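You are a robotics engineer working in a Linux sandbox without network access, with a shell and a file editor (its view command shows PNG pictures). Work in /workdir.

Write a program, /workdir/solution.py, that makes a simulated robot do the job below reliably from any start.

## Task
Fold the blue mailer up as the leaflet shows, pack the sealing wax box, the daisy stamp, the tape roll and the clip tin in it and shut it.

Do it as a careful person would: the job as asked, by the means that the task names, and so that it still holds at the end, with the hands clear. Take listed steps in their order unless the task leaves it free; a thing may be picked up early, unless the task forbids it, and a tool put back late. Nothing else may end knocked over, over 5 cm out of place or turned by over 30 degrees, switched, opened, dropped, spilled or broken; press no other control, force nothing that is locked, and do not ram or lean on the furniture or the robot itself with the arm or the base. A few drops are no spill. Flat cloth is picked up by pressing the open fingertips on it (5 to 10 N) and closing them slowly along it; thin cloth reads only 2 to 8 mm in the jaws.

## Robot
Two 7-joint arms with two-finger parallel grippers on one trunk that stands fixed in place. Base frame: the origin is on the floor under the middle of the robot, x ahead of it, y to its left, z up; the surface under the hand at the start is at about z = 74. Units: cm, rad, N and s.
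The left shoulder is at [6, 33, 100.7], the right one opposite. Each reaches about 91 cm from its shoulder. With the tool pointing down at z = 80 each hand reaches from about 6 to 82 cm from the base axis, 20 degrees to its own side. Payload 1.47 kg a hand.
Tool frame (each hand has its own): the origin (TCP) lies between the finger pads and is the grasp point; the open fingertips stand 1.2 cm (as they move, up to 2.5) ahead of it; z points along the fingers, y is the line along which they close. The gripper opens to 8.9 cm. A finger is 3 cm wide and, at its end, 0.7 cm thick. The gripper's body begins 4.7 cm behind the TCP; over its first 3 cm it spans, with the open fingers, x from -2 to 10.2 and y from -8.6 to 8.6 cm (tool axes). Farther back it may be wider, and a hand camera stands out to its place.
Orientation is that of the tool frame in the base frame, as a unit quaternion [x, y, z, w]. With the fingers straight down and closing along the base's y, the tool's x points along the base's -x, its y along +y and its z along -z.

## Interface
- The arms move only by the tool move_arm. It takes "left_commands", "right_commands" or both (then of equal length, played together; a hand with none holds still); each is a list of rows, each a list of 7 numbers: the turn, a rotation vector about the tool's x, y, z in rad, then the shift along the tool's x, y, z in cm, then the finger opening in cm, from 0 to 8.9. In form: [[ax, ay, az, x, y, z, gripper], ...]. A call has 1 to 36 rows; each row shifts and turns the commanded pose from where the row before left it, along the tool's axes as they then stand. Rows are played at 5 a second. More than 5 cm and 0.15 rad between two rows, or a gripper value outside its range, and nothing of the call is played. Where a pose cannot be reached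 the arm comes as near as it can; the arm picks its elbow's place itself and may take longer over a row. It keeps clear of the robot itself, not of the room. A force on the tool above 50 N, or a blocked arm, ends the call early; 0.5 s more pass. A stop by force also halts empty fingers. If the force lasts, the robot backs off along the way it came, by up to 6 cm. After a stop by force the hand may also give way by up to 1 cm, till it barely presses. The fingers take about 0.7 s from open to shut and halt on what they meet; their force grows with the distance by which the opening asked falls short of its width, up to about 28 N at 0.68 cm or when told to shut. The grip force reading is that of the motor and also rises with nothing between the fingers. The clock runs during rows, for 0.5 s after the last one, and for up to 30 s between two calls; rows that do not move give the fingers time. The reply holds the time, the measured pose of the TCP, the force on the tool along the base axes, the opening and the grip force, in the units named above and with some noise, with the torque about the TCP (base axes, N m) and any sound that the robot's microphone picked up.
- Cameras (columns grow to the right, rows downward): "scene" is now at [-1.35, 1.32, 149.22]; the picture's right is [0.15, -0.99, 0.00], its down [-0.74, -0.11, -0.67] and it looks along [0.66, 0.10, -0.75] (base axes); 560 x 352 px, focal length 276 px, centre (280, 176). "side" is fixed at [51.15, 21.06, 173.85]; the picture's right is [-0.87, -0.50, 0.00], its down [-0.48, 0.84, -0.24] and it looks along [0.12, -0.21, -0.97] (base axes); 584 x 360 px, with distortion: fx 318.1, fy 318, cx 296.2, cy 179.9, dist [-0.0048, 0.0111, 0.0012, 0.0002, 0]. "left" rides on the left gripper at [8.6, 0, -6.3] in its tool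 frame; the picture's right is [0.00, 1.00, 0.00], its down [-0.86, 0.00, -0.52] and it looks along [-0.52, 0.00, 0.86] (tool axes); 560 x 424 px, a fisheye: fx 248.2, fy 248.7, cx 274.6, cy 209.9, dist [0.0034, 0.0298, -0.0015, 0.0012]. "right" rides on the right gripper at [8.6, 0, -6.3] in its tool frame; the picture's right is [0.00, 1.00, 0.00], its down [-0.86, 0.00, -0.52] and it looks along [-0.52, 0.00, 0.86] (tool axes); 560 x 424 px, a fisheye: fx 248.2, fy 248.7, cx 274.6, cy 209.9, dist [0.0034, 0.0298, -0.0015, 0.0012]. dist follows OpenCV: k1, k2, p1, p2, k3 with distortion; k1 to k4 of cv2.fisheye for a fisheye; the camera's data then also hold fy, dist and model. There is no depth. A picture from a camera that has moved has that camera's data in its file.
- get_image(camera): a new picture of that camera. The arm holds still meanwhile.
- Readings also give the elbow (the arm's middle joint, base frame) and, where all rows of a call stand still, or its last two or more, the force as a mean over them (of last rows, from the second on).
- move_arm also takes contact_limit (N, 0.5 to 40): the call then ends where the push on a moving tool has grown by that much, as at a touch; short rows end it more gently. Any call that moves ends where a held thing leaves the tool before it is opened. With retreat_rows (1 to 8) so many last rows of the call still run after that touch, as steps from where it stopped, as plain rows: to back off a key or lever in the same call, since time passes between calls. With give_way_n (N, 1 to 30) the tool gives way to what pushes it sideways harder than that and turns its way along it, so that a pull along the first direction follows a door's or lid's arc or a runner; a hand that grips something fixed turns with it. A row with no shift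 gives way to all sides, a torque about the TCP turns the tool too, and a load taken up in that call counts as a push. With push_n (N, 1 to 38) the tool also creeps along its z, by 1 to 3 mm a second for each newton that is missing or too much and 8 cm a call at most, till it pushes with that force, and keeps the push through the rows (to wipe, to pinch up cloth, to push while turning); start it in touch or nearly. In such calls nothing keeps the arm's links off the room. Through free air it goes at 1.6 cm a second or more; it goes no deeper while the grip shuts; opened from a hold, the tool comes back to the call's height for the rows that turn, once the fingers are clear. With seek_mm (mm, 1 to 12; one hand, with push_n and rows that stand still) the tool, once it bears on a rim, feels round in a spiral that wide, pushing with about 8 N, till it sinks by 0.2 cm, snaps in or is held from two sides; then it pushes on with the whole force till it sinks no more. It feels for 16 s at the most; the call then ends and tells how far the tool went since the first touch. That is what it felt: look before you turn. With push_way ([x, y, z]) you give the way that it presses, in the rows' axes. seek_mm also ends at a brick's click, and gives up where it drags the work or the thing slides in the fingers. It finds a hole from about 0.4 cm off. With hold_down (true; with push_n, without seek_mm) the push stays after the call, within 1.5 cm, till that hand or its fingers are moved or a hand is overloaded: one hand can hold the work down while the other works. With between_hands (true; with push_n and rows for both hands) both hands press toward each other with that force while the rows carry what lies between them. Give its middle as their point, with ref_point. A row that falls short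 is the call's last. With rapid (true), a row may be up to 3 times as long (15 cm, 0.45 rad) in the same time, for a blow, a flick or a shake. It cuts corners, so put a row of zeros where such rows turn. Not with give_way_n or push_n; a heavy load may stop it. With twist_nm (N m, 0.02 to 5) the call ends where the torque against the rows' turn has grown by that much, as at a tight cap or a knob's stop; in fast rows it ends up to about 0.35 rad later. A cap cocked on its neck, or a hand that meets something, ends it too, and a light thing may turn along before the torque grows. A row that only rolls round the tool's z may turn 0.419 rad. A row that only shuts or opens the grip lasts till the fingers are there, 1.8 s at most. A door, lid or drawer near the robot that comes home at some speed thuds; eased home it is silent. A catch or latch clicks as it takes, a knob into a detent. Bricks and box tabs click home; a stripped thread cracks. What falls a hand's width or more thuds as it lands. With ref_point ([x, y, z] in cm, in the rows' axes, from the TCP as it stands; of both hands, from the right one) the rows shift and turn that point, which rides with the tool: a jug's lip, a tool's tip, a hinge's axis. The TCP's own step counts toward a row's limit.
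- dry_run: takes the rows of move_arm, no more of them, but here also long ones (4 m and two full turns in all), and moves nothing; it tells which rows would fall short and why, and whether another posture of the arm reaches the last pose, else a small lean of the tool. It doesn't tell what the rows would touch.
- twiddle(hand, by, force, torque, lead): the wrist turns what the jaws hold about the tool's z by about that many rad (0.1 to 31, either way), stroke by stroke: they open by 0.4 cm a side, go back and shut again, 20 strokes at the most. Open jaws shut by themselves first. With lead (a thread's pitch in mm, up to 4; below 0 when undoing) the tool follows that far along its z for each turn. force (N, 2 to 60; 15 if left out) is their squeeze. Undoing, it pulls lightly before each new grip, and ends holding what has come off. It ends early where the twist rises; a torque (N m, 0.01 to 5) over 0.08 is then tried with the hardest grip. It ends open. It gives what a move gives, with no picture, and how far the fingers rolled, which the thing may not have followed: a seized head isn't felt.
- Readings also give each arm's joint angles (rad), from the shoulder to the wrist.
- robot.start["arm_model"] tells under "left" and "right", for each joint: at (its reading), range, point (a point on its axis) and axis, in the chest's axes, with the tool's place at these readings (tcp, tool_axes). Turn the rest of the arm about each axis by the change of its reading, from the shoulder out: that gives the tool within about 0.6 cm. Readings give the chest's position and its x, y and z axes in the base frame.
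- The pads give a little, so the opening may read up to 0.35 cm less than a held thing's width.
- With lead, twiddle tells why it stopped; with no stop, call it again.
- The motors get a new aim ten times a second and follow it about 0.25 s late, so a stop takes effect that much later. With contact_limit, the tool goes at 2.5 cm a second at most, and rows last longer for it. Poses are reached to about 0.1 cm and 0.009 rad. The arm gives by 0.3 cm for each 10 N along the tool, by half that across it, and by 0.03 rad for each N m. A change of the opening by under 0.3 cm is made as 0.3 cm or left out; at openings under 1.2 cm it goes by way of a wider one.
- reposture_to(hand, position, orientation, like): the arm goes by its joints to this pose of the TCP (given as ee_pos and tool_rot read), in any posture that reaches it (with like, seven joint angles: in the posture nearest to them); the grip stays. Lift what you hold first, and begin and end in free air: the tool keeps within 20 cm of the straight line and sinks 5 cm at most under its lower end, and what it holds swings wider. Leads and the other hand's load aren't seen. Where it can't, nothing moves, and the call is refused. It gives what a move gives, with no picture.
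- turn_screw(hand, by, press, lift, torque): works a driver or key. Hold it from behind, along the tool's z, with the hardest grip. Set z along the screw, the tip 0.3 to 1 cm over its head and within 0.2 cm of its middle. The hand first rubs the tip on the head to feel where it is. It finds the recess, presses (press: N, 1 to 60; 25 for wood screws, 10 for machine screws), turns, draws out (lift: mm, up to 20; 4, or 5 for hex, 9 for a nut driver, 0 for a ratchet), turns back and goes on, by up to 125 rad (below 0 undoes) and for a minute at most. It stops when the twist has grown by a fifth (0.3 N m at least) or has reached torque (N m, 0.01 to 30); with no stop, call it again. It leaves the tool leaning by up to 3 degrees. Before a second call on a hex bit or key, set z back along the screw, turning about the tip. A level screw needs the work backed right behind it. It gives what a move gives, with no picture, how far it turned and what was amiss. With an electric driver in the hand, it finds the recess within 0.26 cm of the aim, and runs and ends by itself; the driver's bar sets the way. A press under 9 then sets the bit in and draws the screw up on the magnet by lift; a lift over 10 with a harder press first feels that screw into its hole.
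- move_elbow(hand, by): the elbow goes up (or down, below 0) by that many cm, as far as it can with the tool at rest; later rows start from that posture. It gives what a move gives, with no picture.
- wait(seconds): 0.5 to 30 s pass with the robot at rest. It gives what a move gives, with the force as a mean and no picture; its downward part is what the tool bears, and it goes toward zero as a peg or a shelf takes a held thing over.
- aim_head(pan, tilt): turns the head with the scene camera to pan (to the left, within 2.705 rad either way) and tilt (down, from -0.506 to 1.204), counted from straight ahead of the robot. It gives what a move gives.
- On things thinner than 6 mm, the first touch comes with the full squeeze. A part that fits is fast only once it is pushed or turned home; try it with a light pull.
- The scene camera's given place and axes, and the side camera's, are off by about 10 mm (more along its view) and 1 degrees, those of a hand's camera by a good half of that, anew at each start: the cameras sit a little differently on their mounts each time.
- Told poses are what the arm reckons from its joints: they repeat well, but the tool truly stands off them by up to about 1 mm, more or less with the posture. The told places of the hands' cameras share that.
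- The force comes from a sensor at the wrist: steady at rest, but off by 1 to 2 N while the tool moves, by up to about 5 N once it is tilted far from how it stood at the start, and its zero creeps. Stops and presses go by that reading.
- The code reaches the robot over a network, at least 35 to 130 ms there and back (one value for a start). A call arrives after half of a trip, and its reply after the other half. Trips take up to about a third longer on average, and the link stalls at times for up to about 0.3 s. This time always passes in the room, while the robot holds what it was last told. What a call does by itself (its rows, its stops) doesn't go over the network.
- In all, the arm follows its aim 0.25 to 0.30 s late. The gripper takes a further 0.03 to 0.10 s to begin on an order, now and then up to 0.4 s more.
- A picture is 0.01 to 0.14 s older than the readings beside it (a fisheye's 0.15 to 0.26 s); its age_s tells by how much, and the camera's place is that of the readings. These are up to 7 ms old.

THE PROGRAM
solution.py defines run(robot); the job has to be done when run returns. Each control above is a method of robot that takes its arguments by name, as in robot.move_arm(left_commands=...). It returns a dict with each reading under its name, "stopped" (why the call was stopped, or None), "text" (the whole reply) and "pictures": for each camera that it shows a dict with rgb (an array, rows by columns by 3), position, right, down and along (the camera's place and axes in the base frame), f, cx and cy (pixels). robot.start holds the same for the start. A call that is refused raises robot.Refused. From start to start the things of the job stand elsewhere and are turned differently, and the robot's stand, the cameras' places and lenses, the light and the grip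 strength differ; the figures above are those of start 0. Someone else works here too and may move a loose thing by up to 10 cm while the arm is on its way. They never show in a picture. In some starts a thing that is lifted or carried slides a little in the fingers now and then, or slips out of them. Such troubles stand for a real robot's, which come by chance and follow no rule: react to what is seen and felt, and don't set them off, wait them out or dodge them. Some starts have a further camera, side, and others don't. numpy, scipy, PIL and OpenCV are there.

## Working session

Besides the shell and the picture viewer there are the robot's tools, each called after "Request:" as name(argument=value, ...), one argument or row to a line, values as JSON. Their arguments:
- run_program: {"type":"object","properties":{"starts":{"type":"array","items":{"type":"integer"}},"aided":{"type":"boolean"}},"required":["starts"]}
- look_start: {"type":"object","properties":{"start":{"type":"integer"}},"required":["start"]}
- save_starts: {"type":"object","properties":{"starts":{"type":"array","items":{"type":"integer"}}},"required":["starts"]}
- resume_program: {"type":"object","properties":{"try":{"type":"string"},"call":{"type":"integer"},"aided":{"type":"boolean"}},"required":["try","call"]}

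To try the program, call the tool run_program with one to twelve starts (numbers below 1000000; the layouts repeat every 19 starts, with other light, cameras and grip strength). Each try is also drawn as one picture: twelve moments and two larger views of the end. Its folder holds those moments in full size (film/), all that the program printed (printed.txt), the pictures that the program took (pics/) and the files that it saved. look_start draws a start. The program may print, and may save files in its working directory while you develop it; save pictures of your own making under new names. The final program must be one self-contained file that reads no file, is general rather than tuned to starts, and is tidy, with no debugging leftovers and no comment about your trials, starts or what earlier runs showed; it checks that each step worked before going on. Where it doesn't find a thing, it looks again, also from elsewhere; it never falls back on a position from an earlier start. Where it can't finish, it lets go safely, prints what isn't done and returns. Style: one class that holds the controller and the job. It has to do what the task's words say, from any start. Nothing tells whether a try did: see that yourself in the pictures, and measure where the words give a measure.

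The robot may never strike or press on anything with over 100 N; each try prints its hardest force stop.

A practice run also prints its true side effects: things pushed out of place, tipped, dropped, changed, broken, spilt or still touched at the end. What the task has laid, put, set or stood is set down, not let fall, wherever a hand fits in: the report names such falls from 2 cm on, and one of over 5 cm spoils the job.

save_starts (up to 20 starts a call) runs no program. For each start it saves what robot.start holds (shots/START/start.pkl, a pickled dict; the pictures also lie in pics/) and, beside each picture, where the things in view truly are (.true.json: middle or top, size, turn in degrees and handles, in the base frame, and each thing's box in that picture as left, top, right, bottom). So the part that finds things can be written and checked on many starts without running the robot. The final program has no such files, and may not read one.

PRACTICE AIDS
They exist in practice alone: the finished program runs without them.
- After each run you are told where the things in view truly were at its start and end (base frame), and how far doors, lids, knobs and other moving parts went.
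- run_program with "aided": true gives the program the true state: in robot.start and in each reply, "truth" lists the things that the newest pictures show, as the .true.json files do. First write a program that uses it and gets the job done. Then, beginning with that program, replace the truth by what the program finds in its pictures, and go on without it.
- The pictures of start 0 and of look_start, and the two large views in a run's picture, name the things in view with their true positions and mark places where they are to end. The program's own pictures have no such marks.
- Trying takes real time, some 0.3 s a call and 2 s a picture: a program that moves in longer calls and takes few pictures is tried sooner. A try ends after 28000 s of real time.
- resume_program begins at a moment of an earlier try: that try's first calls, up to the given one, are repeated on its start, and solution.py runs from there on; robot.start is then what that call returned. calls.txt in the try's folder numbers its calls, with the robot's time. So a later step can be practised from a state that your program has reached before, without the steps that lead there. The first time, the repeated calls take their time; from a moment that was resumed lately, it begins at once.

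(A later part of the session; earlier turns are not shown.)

View /workdir/tmp/a.png

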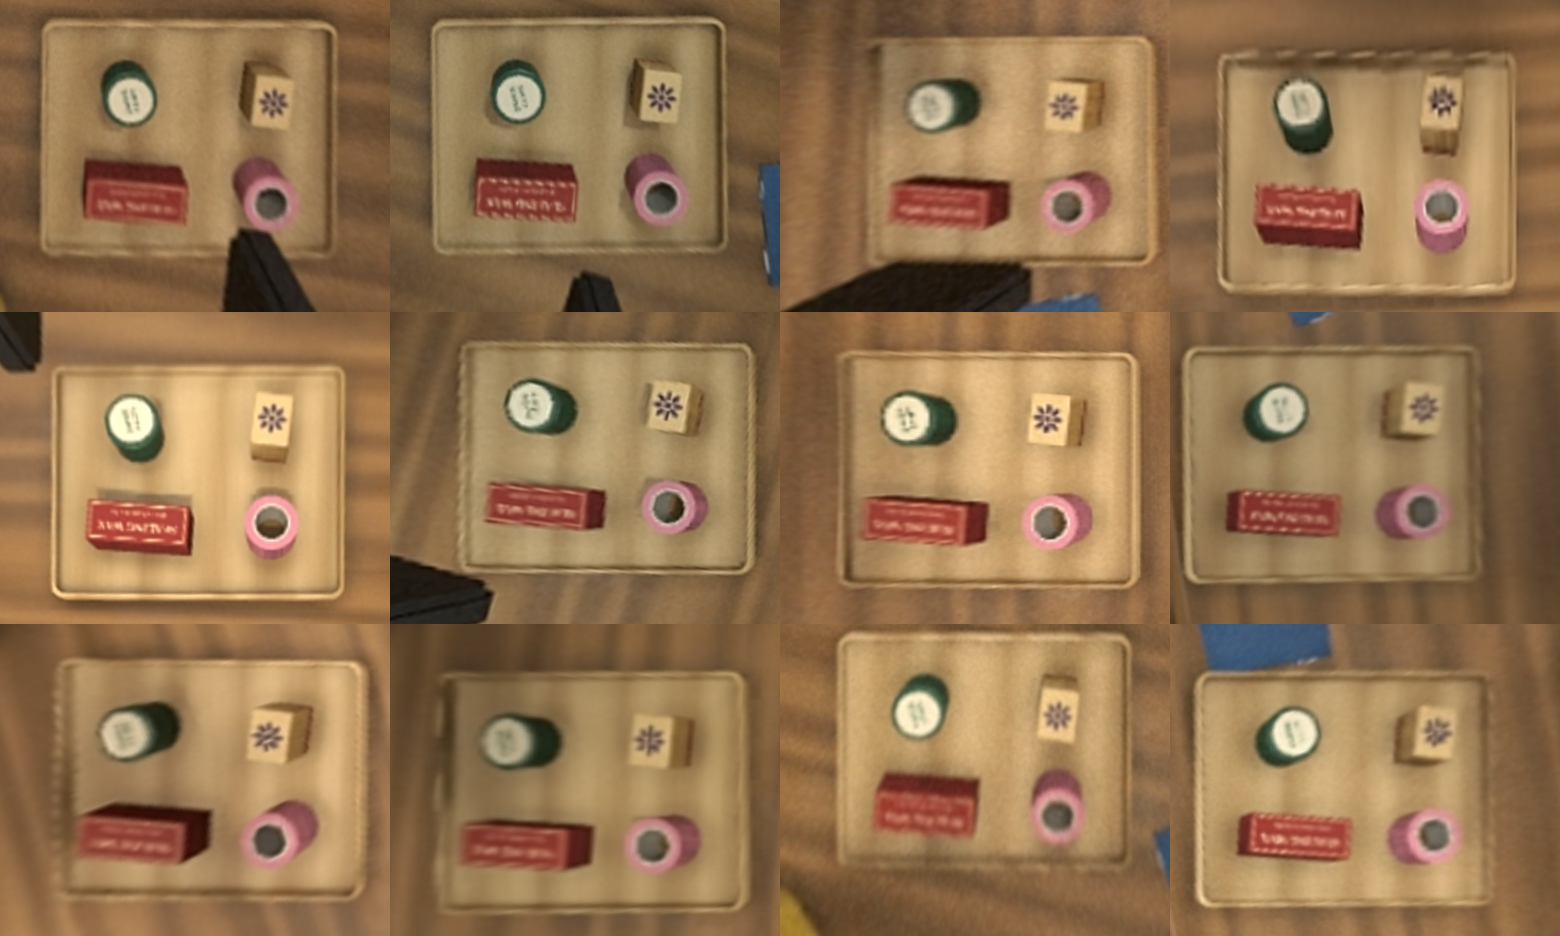

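```bash
cd /workdir && cat mk && wc -l a_head.py b_motion.py c_vision.py d_steps.py e_pack.py f_shut.py dev.py exp.py && cat a_head.py
```

```text
#!/bin/bash
# ./mk            fresh build;  ./mk RUN STAGE   build that resumes at this stage of that run
cd /workdir; cat a_head.py b_motion.py c_vision.py d_steps.py e_pack.py f_shut.py dev.py armmodel.py exp.py > solution.py
if [ -n "$2" ]; then d=$(ls -d runs/$1*); [ -f $d/state_$2.txt ] || { echo NO STATE; echo "raise SystemExit" > solution.py; exit 1; }; echo "STATE = '$(cat $d/state_$2.txt)'" >> solution.py; echo $d $(grep "^== $2 " $d/log.txt); else echo "STATE = None" >> solution.py; fi
python3 -m py_compile solution.py
  131 a_head.py
  193 b_motion.py
  126 c_vision.py
  302 d_steps.py
   53 e_pack.py
   37 f_shut.py
   79 dev.py
   42 exp.py
  963 total
"""Folds the blue mailer, packs the four gifts into it and shuts it.

Places on the mailer are given in its own frame (u, v, z), in cm: the origin is the middle of its
floor on the table, u runs toward the lid and v to the left. Angles are in degrees. A tool attitude
is a triple: the lean from straight down toward x and toward y, and the heading of the tool's x.
A waypoint is (TCP position, attitude, finger opening).
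"""
import re

import cv2
import numpy as np
from scipy.optimize import least_squares
from scipy.spatial import cKDTree
from scipy.spatial.transform import Rotation

LEFT, RIGHT = 'left', 'right'
HAND = {1: LEFT, -1: RIGHT}
DOWN, AHEAD = (0, 0, -1), (1, 0, 0)
FLIP = np.diag([1.0, -1.0, -1.0])
REST = {LEFT: ((42, 36, 104), (0, 0, 0), (-0.08, -0.4, 0, 2.25, 0, 1.29, -0.08)),
        RIGHT: ((45, -8, 104), (0, 0, 30), (0.57, -0.05, 0, 1.92, 0, 1.28, 0.05))}
# The gifts: length, width, height, whether round, and their places (u, v) in the mailer.
GIFTS = {'sealing wax box': (8.0, 3.2, 2.0, False, (0.4, -4.5)), 'daisy stamp': (4.0, 3.0, 2.2, False, (-1.9, -0.35)),
         'tape roll': (4.1, 4.1, 2.0, True, (-1.7, 4.15)), 'clip tin': (4.3, 4.3, 2.0, True, (2.55, 2.2))}
# Spheres (x, y, z in the tool frame, radius) that cover a shut gripper and its camera.
GRIPPER = np.array([(0, 0, 1.2, 1.6), (0, 0, -2, 2), (0, 2.5, -6.5, 3), (0, -2.5, -6.5, 3), (9, 0, -8, 2),
                    (-4.5, 0, -11, 2.5), (0, 0, -13, 5.3)])


def sin(a):
    return np.sin(np.radians(a))


def cos(a):
    return np.cos(np.radians(a))


def turn(axis, angle):
    return Rotation.from_euler(axis, angle, degrees=True).as_matrix()


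def unit(v):
    return np.asarray(v, float) / np.linalg.norm(v)


def fingertip(gap):
    """How far the fingertips stand ahead of the TCP at this opening."""
    return np.sqrt(5.5 ** 2 - (gap / 2 - 0.9) ** 2) - 3.0


def lean(azimuth, tilt, heading=None):
    """The attitude that points `tilt` off straight down, toward `azimuth`."""
    return np.array([tilt * cos(azimuth), tilt * sin(azimuth), azimuth if heading is None else heading])


def tool_axes(attitude):
    x, y, heading = attitude
    return Rotation.from_rotvec(np.radians([y, -x, 0])).as_matrix() @ turn('z', heading) @ FLIP


def attitude_of(axes, near=0):
    """The inverse of tool_axes, with the heading taken within half a turn of `near`."""
    z = axes[:, 2]
    attitude = lean(np.degrees(np.arctan2(z[1], z[0])), np.degrees(np.arccos(np.clip(-z[2], -1, 1))), 0)
    x = (tool_axes(attitude) @ FLIP).T @ axes[:, 0]
    attitude[2] = (np.degrees(np.arctan2(x[1], x[0])) - near + 180) % 360 - 180 + near
    return attitude


def rectangle(u0, u1, v0, v1):
    return [(u0, v0), (u1, v0), (u1, v1), (u0, v1)]


def cut_out():
    """The panels of the blank: (parent, point on the crease, way out from it, outline when flat)."""
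    def mirrored(half):
        return half + [(u, -v) for u, v in half[::-1]]

    ear = [(5.8, 8.85), (11.07, 8.85), (10.92, 11.4), (9.4, 14), (5.8, 14)]
    wing = [(11.5, 8.24), (11.75, 9.25), (12.45, 10.4), (13.45, 11.4), (14.8, 12.3), (16.25, 13.1), (20.1, 13.1), (21.9, 8.24)]
    panels = {'floor': (None, (0, 0), (1, 0), rectangle(-5.6, 5.6, -9.08, 9.08)),
              'front': ('floor', (-5.6, 0), (-1, 0), mirrored([(-5.6, 8.85), (-11.24, 8.85), (-11.24, 1), (-10.4, 0.6)])),
              'back': ('floor', (5.6, 0), (1, 0), rectangle(5.6, 11.3, -8.85, 8.85)),
              'lid': ('back', (11.3, 0), (1, 0), rectangle(11.3, 22.28, -8.24, 8.24)),
              'tuck': ('lid', (22.28, 0), (1, 0), mirrored([(22.28, 7.85), (25.3, 7.85), (26.4, 7.5), (27.1, 6.75), (27.4, 5.6)]))}
    for s, side in HAND.items():
        for name, parent, crease, outline in (
                ('front ear', 'front', 8.85, [(-u, v) for u, v in ear]),
                ('back ear', 'back', 8.85, ear),
                ('wall', 'floor', 9.08, rectangle(-5.55, 5.55, 9.08, 14.79)),
                ('wall top', side + ' wall', 14.79, rectangle(-5.4, 5.4, 14.79, 15.27)),
                ('inner wall', side + ' wall top', 15.27, [(-5.3, 15.27), (5.3, 15.27), (5.1, 20.65), (-5.1, 20.65)]),
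                ('lid wing', 'lid', 8.24, wing)):
            panels[f'{side} {name}'] = (parent, (0, s * crease), (0, s), [(u, s * v) for u, v in outline])
    return panels


def ring(outline):
    """Points at most 1 cm apart round an outline."""
    corners = np.array(outline, float)
    return np.concatenate([np.linspace(a, b, int(np.linalg.norm(b - a)) + 1, endpoint=False)
                           for a, b in zip(corners, np.roll(corners, -1, axis=0))])


PANELS = cut_out()
RIMS = {name: ring(panel[3]) for name, panel in PANELS.items()}
RIM_SIZES = [len(rim) for rim in RIMS.values()]
RIM_NEXT = np.concatenate([np.roll(part, -1) for part in np.split(np.arange(sum(RIM_SIZES)), np.cumsum(RIM_SIZES)[:-1])])


def fold(angles):
    """Where each panel lies at these crease angles, as a 4 x 4 transform of the flat blank."""
    frames = {}
    for name, (parent, point, way, _) in PANELS.items():
        own = np.eye(4)
        own[:3, :3] = Rotation.from_rotvec(np.radians(angles.get(name, 0)) * np.array([way[1], -way[0], 0])).as_matrix()
        own[:3, 3] = (*point, 0) - own[:3, :3] @ (*point, 0) + (0, 0, 0 if parent else 0.09)
        frames[name] = frames[parent] @ own if parent else own
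    return frames


def on_panel(angles, name, u, v):
    """A point on the outside of a panel, and the way that a push there folds it."""
    frame = fold(angles)[name]
    return (frame @ (u, v, -0.09, 1))[:3], frame[:3, 2]


class Unfinished(Exception):
    """A step could not be done."""
```

```bash
cd /workdir && cat b_motion.py
```

```text
class MailerJob:
    def __init__(self, robot):
        self.robot = robot
        self.reading = robot.start
        self.arms = robot.start['arm_model']
        self.chest = np.array(robot.start['chest position'])
        self.pose = {hand: self.measured_pose(hand, 0) for hand in (LEFT, RIGHT)}
        self.gap = {hand: min(8.9, robot.start[hand + '_finger_gap']) for hand in (LEFT, RIGHT)}
        self.random = np.random.default_rng(0)
        self.table = 74.0
        self.left_bound = 55.0
        self.angles = {}
        self.camera_error = {camera: np.zeros(6) for camera in ('scene', LEFT, RIGHT)}
        self.clicks = 0
        self.set_frame((60, 20), 0)

    # ---- Moving the arms

    def call(self, name, **arguments):
        reply = getattr(self.robot, name)(**arguments)
        if 'left_ee_pos' in reply:
            self.reading = reply
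            self.clicks += 'click' in reply['text']
        return reply

    def measured_pose(self, hand, near):
        axes = Rotation.from_quat(self.reading[hand + '_tool_rot']).as_matrix()
        return np.array(self.reading[hand + '_ee_pos'], float), attitude_of(axes, near)

    @staticmethod
    def subdivide(paths, step, swing):
        """Cuts paths that are played together into rows of at most `step` cm and `swing` rad."""
        rows = [[path[0]] for path in paths]
        for i in range(1, max(map(len, paths))):
            legs = [(row[-1], path[min(i, len(path) - 1)]) for row, path in zip(rows, paths)]
            size = max(max(np.linalg.norm(b[0] - a[0]) / step, np.radians(np.linalg.norm(b[1] - a[1])) / swing)
                       for a, b in legs)
            count = max(1, int(np.ceil(size - 1e-6)))
            for row, (a, b) in zip(rows, legs):
                row += [(a[0] + (b[0] - a[0]) * t, a[1] + (b[1] - a[1]) * t, b[2]) for t in np.arange(1, count + 1) / count]
        return rows

    @staticmethod
    def rows(points):
        """The move_arm rows that lead through these waypoints."""
        rows = []
        for (p, a, _), (q, b, gap) in zip(points, points[1:]):
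            back = tool_axes(a).T
            rows.append([float(x) for x in (*Rotation.from_matrix(back @ tool_axes(b)).as_rotvec(), *back @ (q - p), gap)])
        return rows

    def move_both(self, paths, step=4.0, swing=0.14, **options):
        """Takes each hand in `paths` through its waypoints; returns the last reply."""
        dense = dict(zip(paths, self.subdivide([[self.here(hand), *path] for hand, path in paths.items()], step, swing)))
        reply = self.call('move_arm', **{hand + '_commands': self.rows(points[:37]) for hand, points in dense.items()}, **options)
        short, stop = 'short' in reply['text'], reply['stopped']
        row = re.search(r'stopped in row (\d+)', reply['text'])
        done = int(row[1]) if row else 36
        remaining = {hand: [self.here(hand)] for hand in self.pose if stop}
        for hand, points in dense.items():
            place, attitude, self.gap[hand] = points[:done + 1][-1]
            self.pose[hand], remaining[hand] = (place, attitude), points[done + (not stop):]
        for hand, (place, attitude) in self.pose.items():
            got = self.measured_pose(hand, attitude[2])
            astray = np.linalg.norm(got[0] - place) > 0.45 or np.linalg.norm(got[1] - attitude) > 2.5
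            if stop or (hand in paths and (short or (astray and np.linalg.norm(reply[hand + '_wrist_force']) < 3))):
                self.pose[hand] = got
        if stop and 'left the tool' not in stop and 'contact_limit' in options:
            return reply
        if short or (stop and 'left the tool' not in stop):
            raise Unfinished('an arm was stopped or fell short')
        return self.move_both(remaining, step, swing, **options) if all(remaining.values()) else reply

    def move(self, hand, path, **options):
        return self.move_both({hand: path}, **options)

    def here(self, hand, shift=(0, 0, 0), gap=None):
        place, attitude = self.pose[hand]
        return place + shift, attitude, self.gap[hand] if gap is None else gap

    def chain(self, hand, joints):
        """TCP, tool axes, joint points and joint axes for each row of joint angles."""
        arm = self.arms[hand]
        axes, shift = np.tile(np.eye(3), (len(joints), 1, 1)), np.tile(self.chest, (len(joints), 1))
        points, shafts = [], []
        for i in range(7):
            points.append(axes @ arm['point'][i] + shift)
            shafts.append(axes @ unit(arm['axis'][i]))
            own = Rotation.from_rotvec(shafts[i] * (joints[:, i:i + 1] - arm['at'][i])).as_matrix()
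            axes, shift = own @ axes, np.einsum('nij,nj->ni', own, shift - points[i]) + points[i]
        return axes @ arm['tcp'] + shift, axes @ np.transpose(arm['tool_axes']), np.stack(points, 1), np.stack(shafts, 1)

    def follow(self, hand, joints, waypoint, rounds):
        """Brings each row of joint angles to a waypoint by least joint motion, as the arm does."""
        low, high = np.transpose(self.arms[hand]['range'])
        goal = tool_axes(waypoint[1])
        for _ in range(rounds):
            tcp, axes, points, shafts = self.chain(hand, joints)
            miss = np.c_[(waypoint[0] - tcp) / 30, Rotation.from_matrix(goal @ axes.transpose(0, 2, 1)).as_rotvec()]
            slope = np.concatenate([np.cross(shafts, tcp[:, None] - points) / 30, shafts], 2)
            room = np.minimum(joints - low, high - joints)
            eased = slope * np.clip(room / 0.4, 0.05, 1)[..., None]
            change = (eased @ np.linalg.solve(slope.transpose(0, 2, 1) @ eased + 2e-3 * np.eye(6), miss[..., None]))[..., 0]
            joints = np.clip(joints + change / np.maximum(1, np.abs(change).max(1, keepdims=True) / 0.3), low, high)
        ease = np.linalg.svd(slope, compute_uv=False)[:, -1]
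        return joints, 30 * np.linalg.norm(miss, axis=1), room.min(1), ease, points

    def clearance(self, tcp, axes, gap):
        """How far the gripper stays from the mailer at each of these poses."""
        spheres = np.r_[GRIPPER, [(0, s * (gap / 2 + 3), -4, 1.8) for s in HAND]]
        balls = tcp[..., None, :] + spheres[:, :3] @ np.swapaxes(axes, -1, -2)
        return (cKDTree(self.card_points()).query(balls)[0] - spheres[:, 3]).min(-1)

    def swing_cost(self, hand, start, end):
        """How near a joint-space move comes to the mailer and the table, and how far it bows out."""
        t = np.linspace(0, 1, 12)[:, None, None]
        tcp, axes, _, _ = self.chain(hand, (start + (end - start) * t).reshape(-1, 7))
        tcp, axes = tcp.reshape(12, -1, 3), axes.reshape(12, -1, 3, 3)
        lowest = (tcp[..., 2:] + axes[..., 2, :] @ GRIPPER[:, :3].T - GRIPPER[:, 3]).min(-1)
        clear = np.minimum(self.clearance(tcp, axes, self.gap[hand]), lowest - self.table - 2)
        bow = np.linalg.norm(tcp - tcp[0] - (tcp[-1] - tcp[0]) * t, axis=2)
        cost = 0.6 * np.maximum(0, 3 - clear) + 2 * np.maximum(0, 1 - clear) + 0.3 * np.maximum(0, bow - 14) + 0.02 * bow
        return cost.max(0) + 0.1 * np.linalg.norm(end - start, axis=1)

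    def postures(self, hand, path):
        """Joint angles for the first waypoint, best first for playing the whole path and leaving again, and their cost."""
        rest = np.array(REST[hand][2])
        seeds = rest + self.random.normal(size=(200, 7)) * (0.7, 0.5, 0.7, 0.3, 0.9, 0.3, 0.9)
        seeds[::3, 5] -= 2.1
        first = joints = self.follow(hand, seeds, path[0], 40)[0]
        side, cost = (1 if hand == LEFT else -1), np.zeros((7, len(seeds)))
        other = self.chain(HAND[-side], np.array([self.reading[HAND[-side] + '_joint angles']]))[2][0]
        other = cKDTree(np.r_[np.linspace(other[3], other[4], 8), other[6:]])
        for waypoint in self.subdivide([path], 2.5, 0.09)[0]:
            joints, miss, room, ease, points = self.follow(hand, joints, waypoint, 3)
            elbow = points[:, 3]
            cost = np.maximum(cost, [3 * (miss - 0.1), 3 * (0.5 - room), 12 * (0.17 - ease),
                                     0.3 * (points[..., 1].max(1) + 7 - self.left_bound),
                                     0.1 * (14 - side * elbow[:, 1]), 0.1 * (self.table + 24 - elbow[:, 2]),
                                     0.2 * (20 - other.query(np.linspace(elbow, points[:, 4], 4))[0].min(0))])
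        now, rests = (np.tile(q, (len(seeds), 1)) for q in (self.reading[hand + '_joint angles'], rest))
        cost = np.r_[cost, [self.swing_cost(hand, now, first), self.swing_cost(hand, joints, rests)]]
        order = np.argsort(cost.sum(0))
        self.plan_note = cost[:, order[0]]
        return first[order][:40:5], cost.sum(0).min()

    def reposture(self, hand, waypoint, postures):
        place, attitude = waypoint[:2]
        for joints in postures:
            try:
                self.call('reposture_to', hand=hand, position=[float(x) for x in place], like=[float(x) for x in joints],
                          orientation=[float(x) for x in Rotation.from_matrix(tool_axes(attitude)).as_quat()])
            except self.robot.Refused:
                continue
            self.pose[hand] = self.measured_pose(hand, attitude[2])
            return
        raise Unfinished(f'the {hand} arm found no way to its next place')

    def ready(self, hand, path):
        """Takes the hand to the start of a path, in a posture from which the arm can play all of it."""
        self.reposture(hand, path[0], self.postures(hand, path)[0])

    def rest(self, *hands):
        for hand in hands:
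            self.reposture(hand, REST[hand], [REST[hand][2]] * 4)

    # ---- The mailer's frame

    def set_frame(self, middle, heading):
        self.origin = np.array([middle[0], middle[1], self.table])
        self.heading = heading
        self.frame = turn('z', heading)

    def card_points(self):
        """Points about 1 cm apart on all panels, in the base frame."""
        points = []
        for name, frame in fold(self.angles).items():
            outline = np.array(PANELS[name][3])
            u, v = np.meshgrid(*(np.linspace(a, b, int(b - a) + 2) for a, b in zip(outline.min(0), outline.max(0))))
            points.append(np.c_[u.ravel(), v.ravel()] @ frame[:3, :2].T + frame[:3, 3])
        return np.concatenate(points) @ self.frame.T + self.origin

    def at(self, place, attitude, gap=0.0, spot=(0, 0, 0)):
        """The waypoint that puts a spot of the fingertips (tool axes, from their middle) at a place on the mailer."""
        attitude = self.frame @ attitude + (0, 0, self.heading)
        tip = np.add(spot, (0, 0, fingertip(gap)))
        return self.origin + self.frame @ place - tool_axes(attitude) @ tip, attitude, gap

    def touch(self, place, attitude, way=DOWN):
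        """The waypoint that puts the corner of the shut fingertips that is foremost along `way` at a place."""
        x, y, _ = tool_axes(attitude).T @ unit(way)
        return self.at(place, attitude, 0.0, (1.5 * np.tanh(8 * x), 0.45 * np.tanh(4 * y), 0))
```

```bash
cd /workdir && cat c_vision.py
```

```text
    # ---- Seeing

    def project(self, view, points):
        """Pixel positions of points in the base frame, and the pixels per cm there."""
        error = self.camera_error[view['camera']]
        axes = np.transpose([view['right'], view['down'], view['along']]) @ Rotation.from_rotvec(error[3:] / 50).as_matrix()
        local = (points - view['position']) @ axes - error[:3]
        off, depth = np.linalg.norm(local[..., :2], axis=-1) + 1e-9, local[..., 2]
        if view.get('model') == 'fisheye':
            angle, depth = np.minimum(np.arctan2(off, depth), 1.5), np.hypot(off, depth)
            radius = angle * np.polyval([*view['dist'][::-1], 1], angle ** 2)
        else:
            depth = np.maximum(depth, 5)
            radius = off / depth
        return local[..., :2] * (radius / off)[..., None] * (view['f'], view.get('fy', view['f'])) + (view['cx'], view['cy']), view['f'] / depth

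    def robot_balls(self, hand):
        """Spheres (middles, radii) that cover an arm and its gripper as they stand."""
        joints = self.chain(hand, np.array([self.reading[hand + '_joint angles']]))[2][0]
        (tcp, attitude), gap = self.measured_pose(hand, 0), self.reading[hand + '_finger_gap']
        own = [(0, s * (gap / 2 + 0.5), z, 1.9) for s in HAND for z in (1.2, -0.5, -2)]
        own += [(0, s * (gap / 2 + 2.5), -4, 2.4) for s in HAND] + [(0, 0, -z, 5.3) for z in range(13, 30, 4)]
        own = np.r_[own, GRIPPER[2:6]]
        arm = np.concatenate([np.linspace(joints[i], joints[j], 8) for i, j in ((1, 3), (3, 4), (4, 6))])
        return np.r_[tcp + own[:, :3] @ tool_axes(attitude).T, arm], np.r_[own[:, 3], [7.5] * len(arm)]

    def view(self, camera):
        """A new picture, with where it is blue and where the robot does not hide the table."""
        view = dict(self.call('get_image', camera=camera)['pictures'][camera], camera=camera)
        rgb = cv2.GaussianBlur(view['rgb'].astype(np.float32), (0, 0), 0.7)
        view['blueness'] = rgb[..., 2] - rgb[..., 0]
        view['blue'] = view['blueness'] > 0.1 * (rgb[..., 2] + rgb[..., 0]) + 2
        hidden = np.zeros(rgb.shape[:2], np.uint8)
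        for hand in (LEFT, RIGHT):
            middles, radii = self.robot_balls(hand)
            ahead = (middles - view['position']) @ view['along'] > radii
            for (column, row), scale, radius in zip(*self.project(view, middles[ahead]), radii[ahead]):
                cv2.circle(hidden, (int(column), int(row)), int(1.1 * scale * radius), 1, -1)
        rows, columns = np.indices(hidden.shape)
        view['open'] = (hidden == 0) & (np.hypot(columns - view['cx'], rows - view['cy']) < 1.08 * view['f'])
        return view

    def rims(self):
        """The points round each panel in the base frame, and the panels' normals there."""
        frames = fold(self.angles)
        points = np.concatenate([rim @ frames[name][:3, :2].T + frames[name][:3, 3] for name, rim in RIMS.items()])
        normals = np.repeat([frames[name][:3, 2] for name in RIMS], RIM_SIZES, axis=0)
        return points @ self.frame.T + self.origin, normals @ self.frame.T

    @staticmethod
    def silhouette(view, pixels):
        mask = np.zeros(view['blue'].shape, np.uint8)
        for rim in np.split(np.rint(16 * pixels).astype(np.int32), np.cumsum(RIM_SIZES)[:-1]):
            cv2.fillPoly(mask, [rim], 1, cv2.LINE_8, 4)
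        return mask

    def mismatch(self, views):
        """The area of the supposed mailer that is not blue, less the area that is, in cm² a picture."""
        points, total = self.rims()[0], 0
        for view in views:
            pixels, scale = self.project(view, points)
            shown = (self.silhouette(view, pixels) > 0) & view['open']
            total += (np.count_nonzero(shown) - 2 * np.count_nonzero(shown & view['blue'])) / np.mean(scale) ** 2
        return total / len(views)

    def edges(self, view, reach):
        """Pairs points of the supposed outline with the blue's edge, up to `reach` cm across it."""
        def sample(image, places):
            places = places.astype(np.float32)
            return cv2.remap(image.astype(np.float32), places[..., 0], places[..., 1], cv2.INTER_LINEAR)

        points, normals = self.rims()
        pixels, scale = self.project(view, points)
        along = pixels[RIM_NEXT] - pixels
        across = along[:, ::-1] * (1, -1) / (np.linalg.norm(along, axis=1, keepdims=True) + 1e-9)
        middles = pixels + along / 2
        inside = sample(self.silhouette(view, pixels), middles[:, None] + across[:, None] * [[-2], [2]])
        across *= np.sign(inside[:, :1] - inside[:, 1:])
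        face = np.sign(np.sum((self.project(view, points + normals)[0] - pixels) * across, axis=1))
        width = max(3, reach * np.mean(scale))
        steps = np.arange(-width - 2, width + 2.1, 0.5)
        lines = middles[:, None] + across[:, None] * steps[:, None]
        outer = (inside.min(1) < 0.05) & (inside.max(1) > 0.5) & (sample(view['open'], lines).min(1) > 0.5)
        blueness, blue = sample(view['blueness'], lines), sample(view['blue'], lines)
        drop = blueness[:, 3:-5] - blueness[:, 5:-3]
        drop = np.maximum(drop, 0) * (blue[:, :-8] > 0.5) * (blue[:, 8:] < 0.5)
        steps = steps[4:-4]
        best = np.argmax(drop * np.exp(-(steps / width) ** 2), axis=1)
        peak = np.maximum(drop - 0.5 * drop[np.arange(len(best)), best][:, None], 0) * (abs(steps - steps[best][:, None]) < 1.6)
        found = np.flatnonzero(outer & (peak.sum(1) > 2))
        offset = peak[found] @ steps / peak[found].sum(1)
        return found, face[found], across[found], np.sum(middles * across, axis=1)[found] + offset, np.count_nonzero(outer)

    def fit(self, views, creases=(), cameras=(), reaches=(1.5, 1.0, 0.6, 0.4)):
        """Fits the mailer's place, the given creases and the given cameras' mounts to the blue's edges.

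        Returns the share of the visible outline that lies on such an edge."""
        def apply(values):
            self.set_frame(values[:2], 5 * values[2])
            self.angles.update(zip(creases, 10 * values[3:]))
            self.camera_error.update(zip(cameras, values[3 + len(creases):].reshape(-1, 6)))

        def misses(values):
            apply(values)
            (points, normals), parts = self.rims(), []
            for view, (found, face, across, wanted, _) in zip(views, pairs):
                places = (points[found] + points[RIM_NEXT[found]]) / 2 + 0.09 * face[:, None] * normals[found]
                parts.append(np.sum(self.project(view, places)[0] * across, axis=1) - wanted)
            return np.concatenate(parts)

        values = np.r_[self.origin[:2], self.heading / 5, [self.angles.get(name, 0) / 10 for name in creases],
                       np.ravel([self.camera_error[camera] for camera in cameras])]
        prior = np.r_[values[:3 + len(creases)], np.zeros(6 * len(cameras))]
        pull = np.diag(np.r_[[0.05] * 3, [1.0] * len(creases), [2.0] * 6 * len(cameras)])
        for reach in np.repeat(reaches, 2):
            pairs = [self.edges(view, reach) for view in views]
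            miss = misses(values)
            slope = np.transpose([(misses(values + 0.01 * step) - miss) / 0.01 for step in np.eye(len(values))])
            change = np.zeros(len(values))
            for _ in range(6):
                weighted = slope.T / (1 + ((miss + slope @ change) / (2 * reach)) ** 2)
                change = -np.linalg.solve(weighted @ slope + pull, weighted @ miss + pull @ (values - prior))
            values = values + change
            apply(values)
        return np.count_nonzero(abs(misses(values)) < 1.5) / max(1, sum(pair[-1] for pair in pairs))
```

```bash
cd /workdir && cat d_steps.py
```

```text
    # ---- Folding

    def feel_edge(self):
        """Finds the table's front edge by running a finger against it."""
        x, attitude = self.origin[0] - 19, lean(0, 0, 90)
        low = self.table - 1.5 + fingertip(0)
        self.move(RIGHT, [(np.array([x, -12, z]), attitude, 0) for z in (90, low)])
        reply = self.move(RIGHT, [self.here(RIGHT, (16, 0, 0))], step=0.5, contact_limit=4)
        self.edge = reply['right_ee_pos'][0] + 1.1
        self.move(RIGHT, [self.here(RIGHT, (-2, 0, 0)), self.here(RIGHT, (-2, 0, 18))])
        self.rest(RIGHT)

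    def slide(self, x, y, heading):
        """Drags the blank over the table with a fingertip on each of its side wings."""
        def fingers(z):
            leans = {1: lean(-60, 12, -90), -1: lean(70, 35, 90)}
            return {HAND[s]: self.touch((0, 14 * s, z), self.frame.T @ a - (0, 0, self.heading)) for s, a in leans.items()}

        def path(stages):
            return {hand: [stage[hand] for stage in stages] for hand in (LEFT, RIGHT)}

        start = np.array([*self.origin[:2], self.heading])
        way = ((x, y, heading) - start) * 1.22
        above, down, drag = [fingers(14), fingers(0.8)], [fingers(-0.3)] * 2, []
        count = int(np.ceil(max(np.linalg.norm(way[:2]) / 0.8, abs(way[2]) / 3)))
        for t in np.arange(1, count + 1) / count:
            self.set_frame((start + way * t)[:2], start[2] + way[2] * t)
            drag.append(fingers(-0.3))
        leave = [fingers(1.5), fingers(12)]
        for hand, whole in path(above + drag + leave).items():
            self.ready(hand, whole)
        self.move_both(path(above))
        self.move_both(path(down), step=0.4)
        self.move_both(path(drag + leave))
        self.rest(LEFT, RIGHT)

    def crease_back(self):
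        """Pins the back wall down and tips the floor up against it, which leaves the back crease half set."""
        def pin(u, z):
            return self.touch((u, 3, z), lean(180, 20, 0))

        def hook(u, z, v=-3.5):
            return self.touch((u, v, z), lean(25, 35), AHEAD)

        def lift(a):
            return self.touch((5.6 - 15 * cos(a), -3.5, 15 * sin(a)), lean(25, np.interp(a, (0, 90), (35, 55))), (1, 0, 0.3))

        unpin = [pin(9.7, 2), pin(9.7, 10), pin(4.2, 18)]
        arc = [lift(a) for a in (*np.linspace(-5, 95, 15), *np.linspace(95, 20, 8))] + [hook(-16, 3), hook(-16, 14, -13.5)]
        self.ready(LEFT, [pin(9.2, 9), *unpin])
        self.ready(RIGHT, [hook(-15, 8), hook(-14, -1.8), *arc])
        self.move_both({LEFT: [pin(9.2, 0.8)], RIGHT: [hook(-14, -1.8)]})
        self.move_both({LEFT: [pin(9.2, -0.5)] * 2, RIGHT: [hook(-9.8, -1.8)] * 2}, step=1.5)
        self.move(RIGHT, arc)
        self.move(LEFT, unpin)
        self.rest(LEFT, RIGHT)

    def behind(self, angle, radius=None, v=None):
        """The right fingertips against the outside of the back wall or lid, which stand at `angle`."""
        if radius is None:
            knots = (28, 45, 62, 77, 88, 98, 115, 135, 165)
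            radius = np.interp(angle, knots, (12, 11.5, 10.5, 8.7, 7, 5.5, 5.1, 5, 5))
            v = np.interp(angle, knots, (-10.4, -10.4, -10.2, -9.2, -7.6, -6.6, -5.8, -5.5, -5.8))
        azimuth = np.interp(angle, (45, 85), (85, 105)) - self.heading
        attitude = lean(azimuth, np.interp(angle, (90, 135, 160), (70, 50, 28)), azimuth - 90)
        return self.touch((5.6 + radius * cos(angle), v, radius * sin(angle)), attitude, (-sin(angle), 0, cos(angle)))

    def fold_back(self, raised=38):
        """Presses the raised floor down, which lifts the lid, then pushes the back wall over from behind."""
        def pin(a, off):
            place = (5.6 - 7.1 * cos(a) + off * sin(a), -5, 7.1 * sin(a) + off * cos(a))
            return self.touch(place, lean(0, 52 - a, -90), (-sin(a), 0, -cos(a)))

        def shifted(waypoint, shift):
            return waypoint[0] + shift, *waypoint[1:]

        down = [pin(a, 0.3) for a in np.linspace(raised, 3, 9)] + [pin(0, 0), shifted(pin(0, -0.4), (-0.3, 0, 0))]
        beside, away = self.behind(28, 12, -19), self.behind(50, 8, -20)
        over = [self.behind(a) for a in np.linspace(28, 169, 29)]
        back = [self.behind(a, 5, v) for a, v in zip(np.linspace(155, 70, 8), np.linspace(-5.6, -7, 8))] + [away]
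        self.ready(LEFT, [pin(raised, 12), pin(raised, 2), *down, pin(0, 12)])
        self.ready(RIGHT, [shifted(beside, (-8, -6, 16)), beside, *over, *back, shifted(away, (-8, -6, 14))])
        self.move_both({LEFT: [pin(raised, 2)], RIGHT: [shifted(beside, (0, 0, 6))]})
        self.move(LEFT, down)
        self.move(RIGHT, [beside, over[0]], step=2.5)
        self.move(RIGHT, over[1:])
        self.call('wait', seconds=5)
        self.move(RIGHT, back)
        self.move_both({LEFT: [pin(0, 1.5), pin(0, 12)], RIGHT: [shifted(away, (0, 0, 2)), shifted(away, (-8, -6, 14))]})
        self.angles.update(back=90, lid=-10)
        self.rest(LEFT, RIGHT)

    def pin(self, u, z):
        return self.touch((u, 4.5, z), lean(-90, 20, 90))

    def pin_floor(self, u):
        """The left hand, which is just above the floor, presses it on to the table."""
        self.move(LEFT, [self.pin(u, 0.8), self.pin(u, 0.1)] + [self.pin(u - 0.45, -0.6)] * 2, step=0.7)

    def turn_to_edge(self):
        """Drags the right side wall round the pinning finger until it overhangs the table enough to be hooked."""
        def finger(z, angle=0):
            return self.touch((0, 4.5, 0) + turn('z', angle) @ (2, -18, z), lean(30, 25, 20))

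        angle = np.degrees(1.2 * (self.overhang(-1) - 3) / 17.5)
        above, drag = [finger(14), finger(0.8)], [finger(-0.3, a) for a in np.linspace(0, angle, 6)]
        leave = [finger(1.5, angle), finger(14, angle)]
        self.ready(RIGHT, above + drag + leave)
        self.move(RIGHT, above)
        self.move(RIGHT, drag, step=0.4)
        self.move(RIGHT, leave)
        self.rest(RIGHT)

    def before(self, angle):
        """The right fingertips against the outside of the front wall, which stands at `angle`."""
        attitude = lean(20, np.interp(angle, (120, 160), (35, 20)))
        return self.touch((-5.6 - 4.4 * cos(angle), -4.5, 4.4 * sin(angle)), attitude, AHEAD)

    def fold_front(self):
        """Hooks the front wall where it overhangs the table and folds it over."""
        def free(u, v, z):
            return self.touch((u, v, z), lean(20, 35), AHEAD)

        under = [free(-15, -7.5, 8), free(-14, -4.5, -1.8), free(-9.9, -4.5, -1.8)]
        over = [self.before(a) for a in np.linspace(-20, 168, 21)]
        back = [self.before(a) for a in np.linspace(150, 70, 7)] + [free(-11, -5.5, 5), free(-11, -9.5, 12)]
        self.ready(RIGHT, under + over + back)
        self.move(RIGHT, under + over)
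        self.call('wait', seconds=5)
        self.move(RIGHT, back)
        self.angles['front'] = 87
        self.rest(RIGHT)

    def fold_ear(self, s, wall):
        """Folds the ear of the front or back wall on side s (1 left, -1 right) into the box."""
        hand, name, t = HAND[s], f'{HAND[s]} {wall} ear', 1 if wall == 'back' else -1

        def push(angle, off=0, up=0, out=0):
            place, way = on_panel({wall: 86.5 + 2.5 * s, name: angle}, name, np.interp(angle, (90, 150), (7.8, 6.9)) * t, (12.24 + out) * s)
            attitude = lean(s * np.interp(angle, (0, 50), (-110, -85)), 49, 10 * s) if t > 0 else lean(-62 * s, 26, 0)
            return self.touch(place - off * way + (0, 0, up), attitude, way)

        near = [push(-38, 2, 10, 5), push(-38, 2, 4, 2)] if t > 0 else [push(-38, 2, 12)]
        over = [push(-38, 1.5)] + [push(a) for a in np.linspace(-35, 158, 17)]
        back = [push(a) for a in np.linspace(150, 70, 6)] + [push(65, 1, 3, 3), push(65, 1, 16, 3)]
        self.ready(hand, near + over + back)
        self.move(hand, near + over)
        self.call('wait', seconds=3)
        self.move(hand, back)
        self.angles[name] = 88
        self.rest(hand)

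    def square_walls(self):
        """Nudges the back wall (by way of the lid) and the front wall upright, which lowers their ears."""
        def lid(u, z):
            return self.touch((u, -4.5, z), lean(75, 50, 0), (-1, 0, 0))

        free = self.touch((-11, -9.5, 12), lean(20, 35), AHEAD)
        for near, push in (([lid(16, 27), lid(16, 17.5)], [lid(11, 18.5), lid(5.4, 18.5)]),
                           ([free, self.before(58), self.before(75)], [self.before(85), self.before(92)])):
            self.ready(RIGHT, near + push + near[::-1])
            self.move(RIGHT, near)
            self.move(RIGHT, push, step=np.linalg.norm(push[1][0] - push[0][0]) / 5)
            self.move(RIGHT, near[::-1])
            self.rest(RIGHT)
        self.angles['lid'] = 0

    def overhang(self, s):
        """How far the side wall s sticks out over the table's edge where it is hooked."""
        return self.edge - (self.origin + self.frame @ (-5.55, 13 * s, 0))[0]

    def jaw(self, s, u, out, z, gap, roll=0, tilt=25, finger=1):
        """The tip of the outer (1) or inner (-1) finger `out` cm outside the crease of the side wall s."""
        attitude = attitude_of(turn('y', -tilt) @ turn('x', -s * roll) @ FLIP)
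        return self.at((u, s * (9.08 + out), z), attitude, gap, (0, -finger * s * gap / 2, 0))

    def palm(self, s, z, gap):
        """The fingers astride the side wall s, leaning so far that the palm reaches its top."""
        return self.jaw(s, 2.6, gap / 2 - 0.24, z, gap, tilt=45)

    def rolling(self, s):
        """The path on which the inner finger curls the inner wall over while the outer one backs the wall."""
        return [self.jaw(s, -1.4, -1.6, 9, 4.5, 40, finger=-1), self.jaw(s, -0.2, 0.45, 5.3, 4.5, 40),
                self.jaw(s, -0.2, 0.45, 5, 4.5, 18), self.jaw(s, -0.2, 0.4, 4.2, 4), self.jaw(s, -0.2, 0.35, 3, 2.9),
                self.jaw(s, -0.2, 0.35, 2.2, 2.7)]

    def ready_for_side(self, s, start):
        self.ready(HAND[s], start + self.rolling(s) + [self.palm(s, 1.4, 0.6), *self.leave_side(s)])

    def raise_right_side(self):
        """Hooks the right side wall where it overhangs the table and stands it up."""
        def hook(a, u=-4.4, radius=4.0):
            return self.at((u, -9.08 - radius * cos(a) - sin(max(a, 0)), radius * sin(a)), lean(0, 35), 0, (1.5, 0, 0))

        under = [hook(50, -7.5, 12), hook(20, -7.5, 6), hook(-28, -7, 4.6)]
        up = [hook(a) for a in np.linspace(-20, 88, 14)]
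        behind = [self.jaw(-1, -5.4, 1, 8.6, 0, 0, 35), self.jaw(-1, -5, 0.3, 9.3, 0, 40, 32)]
        self.ready_for_side(-1, under + up + behind)
        self.move(RIGHT, under)
        if self.move(RIGHT, [hook(-28, -4.4, 4.6)], step=0.7, contact_limit=6)['stopped']:
            raise Unfinished('the finger did not get under the side wall')
        self.move(RIGHT, up)
        self.move(RIGHT, behind, step=1.0)

    def raise_left_side(self):
        """The right hand tips the box by its wall; the left finger gets under the far wing and stands it up."""
        def finger(out, z):
            return self.jaw(1, -1.4, out, z, 0, 40)

        def tipped(angle):
            place, attitude, gap = hold
            edge, roll = self.origin + self.frame @ (0, -9.2, 0), self.frame @ turn('x', angle) @ self.frame.T
            return edge + roll @ (place - edge), attitude_of(roll @ tool_axes(attitude)), gap

        hold = self.here(RIGHT)
        up = [finger(r * cos(a), r * sin(a)) for a, r in zip(np.linspace(24, 91, 12), np.linspace(10.3, 9.3, 12))]
        self.ready_for_side(1, [finger(13.5, 9), finger(13.5, 1.4), finger(9.9, 1.4)] + up)
        self.move_both({LEFT: [finger(13.5, 1.4)], RIGHT: [tipped(10)]}, step=2, swing=0.04)
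        self.move(LEFT, [finger(9.9, 1.4)], step=1.0)
        self.move_both({LEFT: [finger(9.7, 3.2), up[0]], RIGHT: [tipped(9), tipped(0)]}, step=1.0, swing=0.04)
        self.move(LEFT, up)

    def roll_over(self, s):
        """Rolls the inner wall over the ears and presses its tabs into their slots until they click."""
        hand, clicks = HAND[s], self.clicks
        self.move(hand, self.rolling(s), step=0.8)
        self.move(hand, [self.jaw(s, -0.2, 0.3, z, gap) for z, gap in ((2.45, 2.2), (2.7, 1.75), (3, 1.3), (3, 1.3))])
        for depth in (1.4, 1.1, 0.9):
            self.move(hand, [self.palm(s, 2.9, 1.3)] * 2 + [self.palm(s, 2.9, 0.6)] * 4, step=1.0)
            self.move(hand, [self.palm(s, depth, 0.6)] * 3, step=0.3)
            self.move(hand, [self.palm(s, depth, 1.3)] * 4 + [self.palm(s, 2.9, 1.3)])
            if self.clicks > clicks:
                self.angles.update({f'{hand} {name}': 90 for name in ('wall', 'wall top', 'inner wall')})
                return
        raise Unfinished(f'the {hand} wall did not click home')

    def grip_side(self, s):
        """Shuts the fingers, which stand astride the finished side wall s."""
        self.move(HAND[s], [self.jaw(s, -0.2, 0.5, 2.6, 1.5)] * 2 + [self.jaw(s, -0.2, -0.24, 2.6, 0)] * 4, step=1.5)

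    def leave_side(self, s):
        return [self.jaw(s, -0.2, 1, 2.8, 2.5)] * 3 + [self.jaw(s, -0.2, 1, 9, 2.5), self.jaw(s, -0.5, 2, 15, 2.5)]

    def carry(self, s, x, y, heading):
        """Slides the box by its gripped side wall."""
        place, attitude, gap = self.here(HAND[s])
        swing, arm = turn('z', heading - self.heading), place - self.origin
        attitude = swing @ attitude + (0, 0, heading - self.heading)
        self.set_frame((x, y), heading)
        self.move(HAND[s], [(self.origin + swing @ arm, attitude, gap)], step=1.0, swing=0.05)

    def release_side(self, s):
        self.move(HAND[s], self.leave_side(s))
        self.rest(HAND[s])

    def on_lid(self, s, lid, gap, off=0):
        """The fingers of the hand on side s astride the lid's top, `off` cm short of their hold."""
        frame = fold({'back': 89, 'lid': lid})['lid']
        attitude = attitude_of(turn('y', 1 - lid) @ tool_axes(lean(-90 * s, 35, 90 * s)), 90 * s)
        return self.at((frame @ (20.8 + off, (3.8 + 0.3 * off) * s, 0, 1))[:3], attitude, gap)

    def hold_lid(self, s, then=()):
        lid = self.angles['lid']
        self.ready(HAND[s], [self.on_lid(s, lid, 0, 11), self.on_lid(s, lid, 0), *then, self.on_lid(s, lid, 0, 10)][:-1 if then else None])
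        self.move(HAND[s], [self.on_lid(s, lid, 6, 10)] * 3 + [self.on_lid(s, lid, 6)] + [self.on_lid(s, lid, 0)] * 5)

    def release_lid(self, s):
        self.move(HAND[s], [self.on_lid(s, self.angles['lid'], 4, off) for off in (0, 0, 0, 10)])

    def fold_lid_wing(self, s):
        """Folds the lid's wing on side s while the other hand holds the lid by its top."""
        hand, name = HAND[s], HAND[s] + ' lid wing'

        def push(angle, off=0, up=0, out=0):
            place, way = on_panel({'back': 89, 'lid': self.angles['lid'], name: angle}, name, 17.3, (11.4 + out) * s)
            attitude = lean(s * np.interp(angle, (0, 50, 150), (-105, -88, -70)), 42, 10 * s)
            return self.touch(place - off * way + (0, 0, up), attitude, way)

        near = [push(0, 2.5, 10, 3), push(0, 1.5)]
        over = [push(a) for a in np.linspace(0, 162, 15)]
        back = [push(a) for a in np.linspace(150, 70, 6)] + [push(65, 2, 3, 3), push(65, 2, 12, 3)]
        self.hold_lid(-s)
        self.ready(hand, near + over + back)
        self.move(hand, near + over)
        self.call('wait', seconds=5)
        self.move(hand, back)
        self.release_lid(-s)
        self.angles[name] = 88
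        self.rest(LEFT, RIGHT)

    def lower_lid(self):
        """Takes the lid by its top, slides the box away from the table's edge and creases the lid half down."""
        swing = [self.on_lid(1, a, 0) for a in (*np.linspace(self.angles['lid'], 75, 12), *np.linspace(70, 42, 4))]
        swing = [(place + self.frame @ (4, 0, 0), *others) for place, *others in swing]
        self.hold_lid(1, swing)
        self.move(LEFT, swing[:12], step=1.5)
        self.call('wait', seconds=4)
        self.move(LEFT, swing[12:], step=1.5)
        self.set_frame(self.origin + self.frame @ (4, 0, 0), self.heading)
        self.angles['lid'] = 42
        self.release_lid(1)
        self.rest(LEFT)
```

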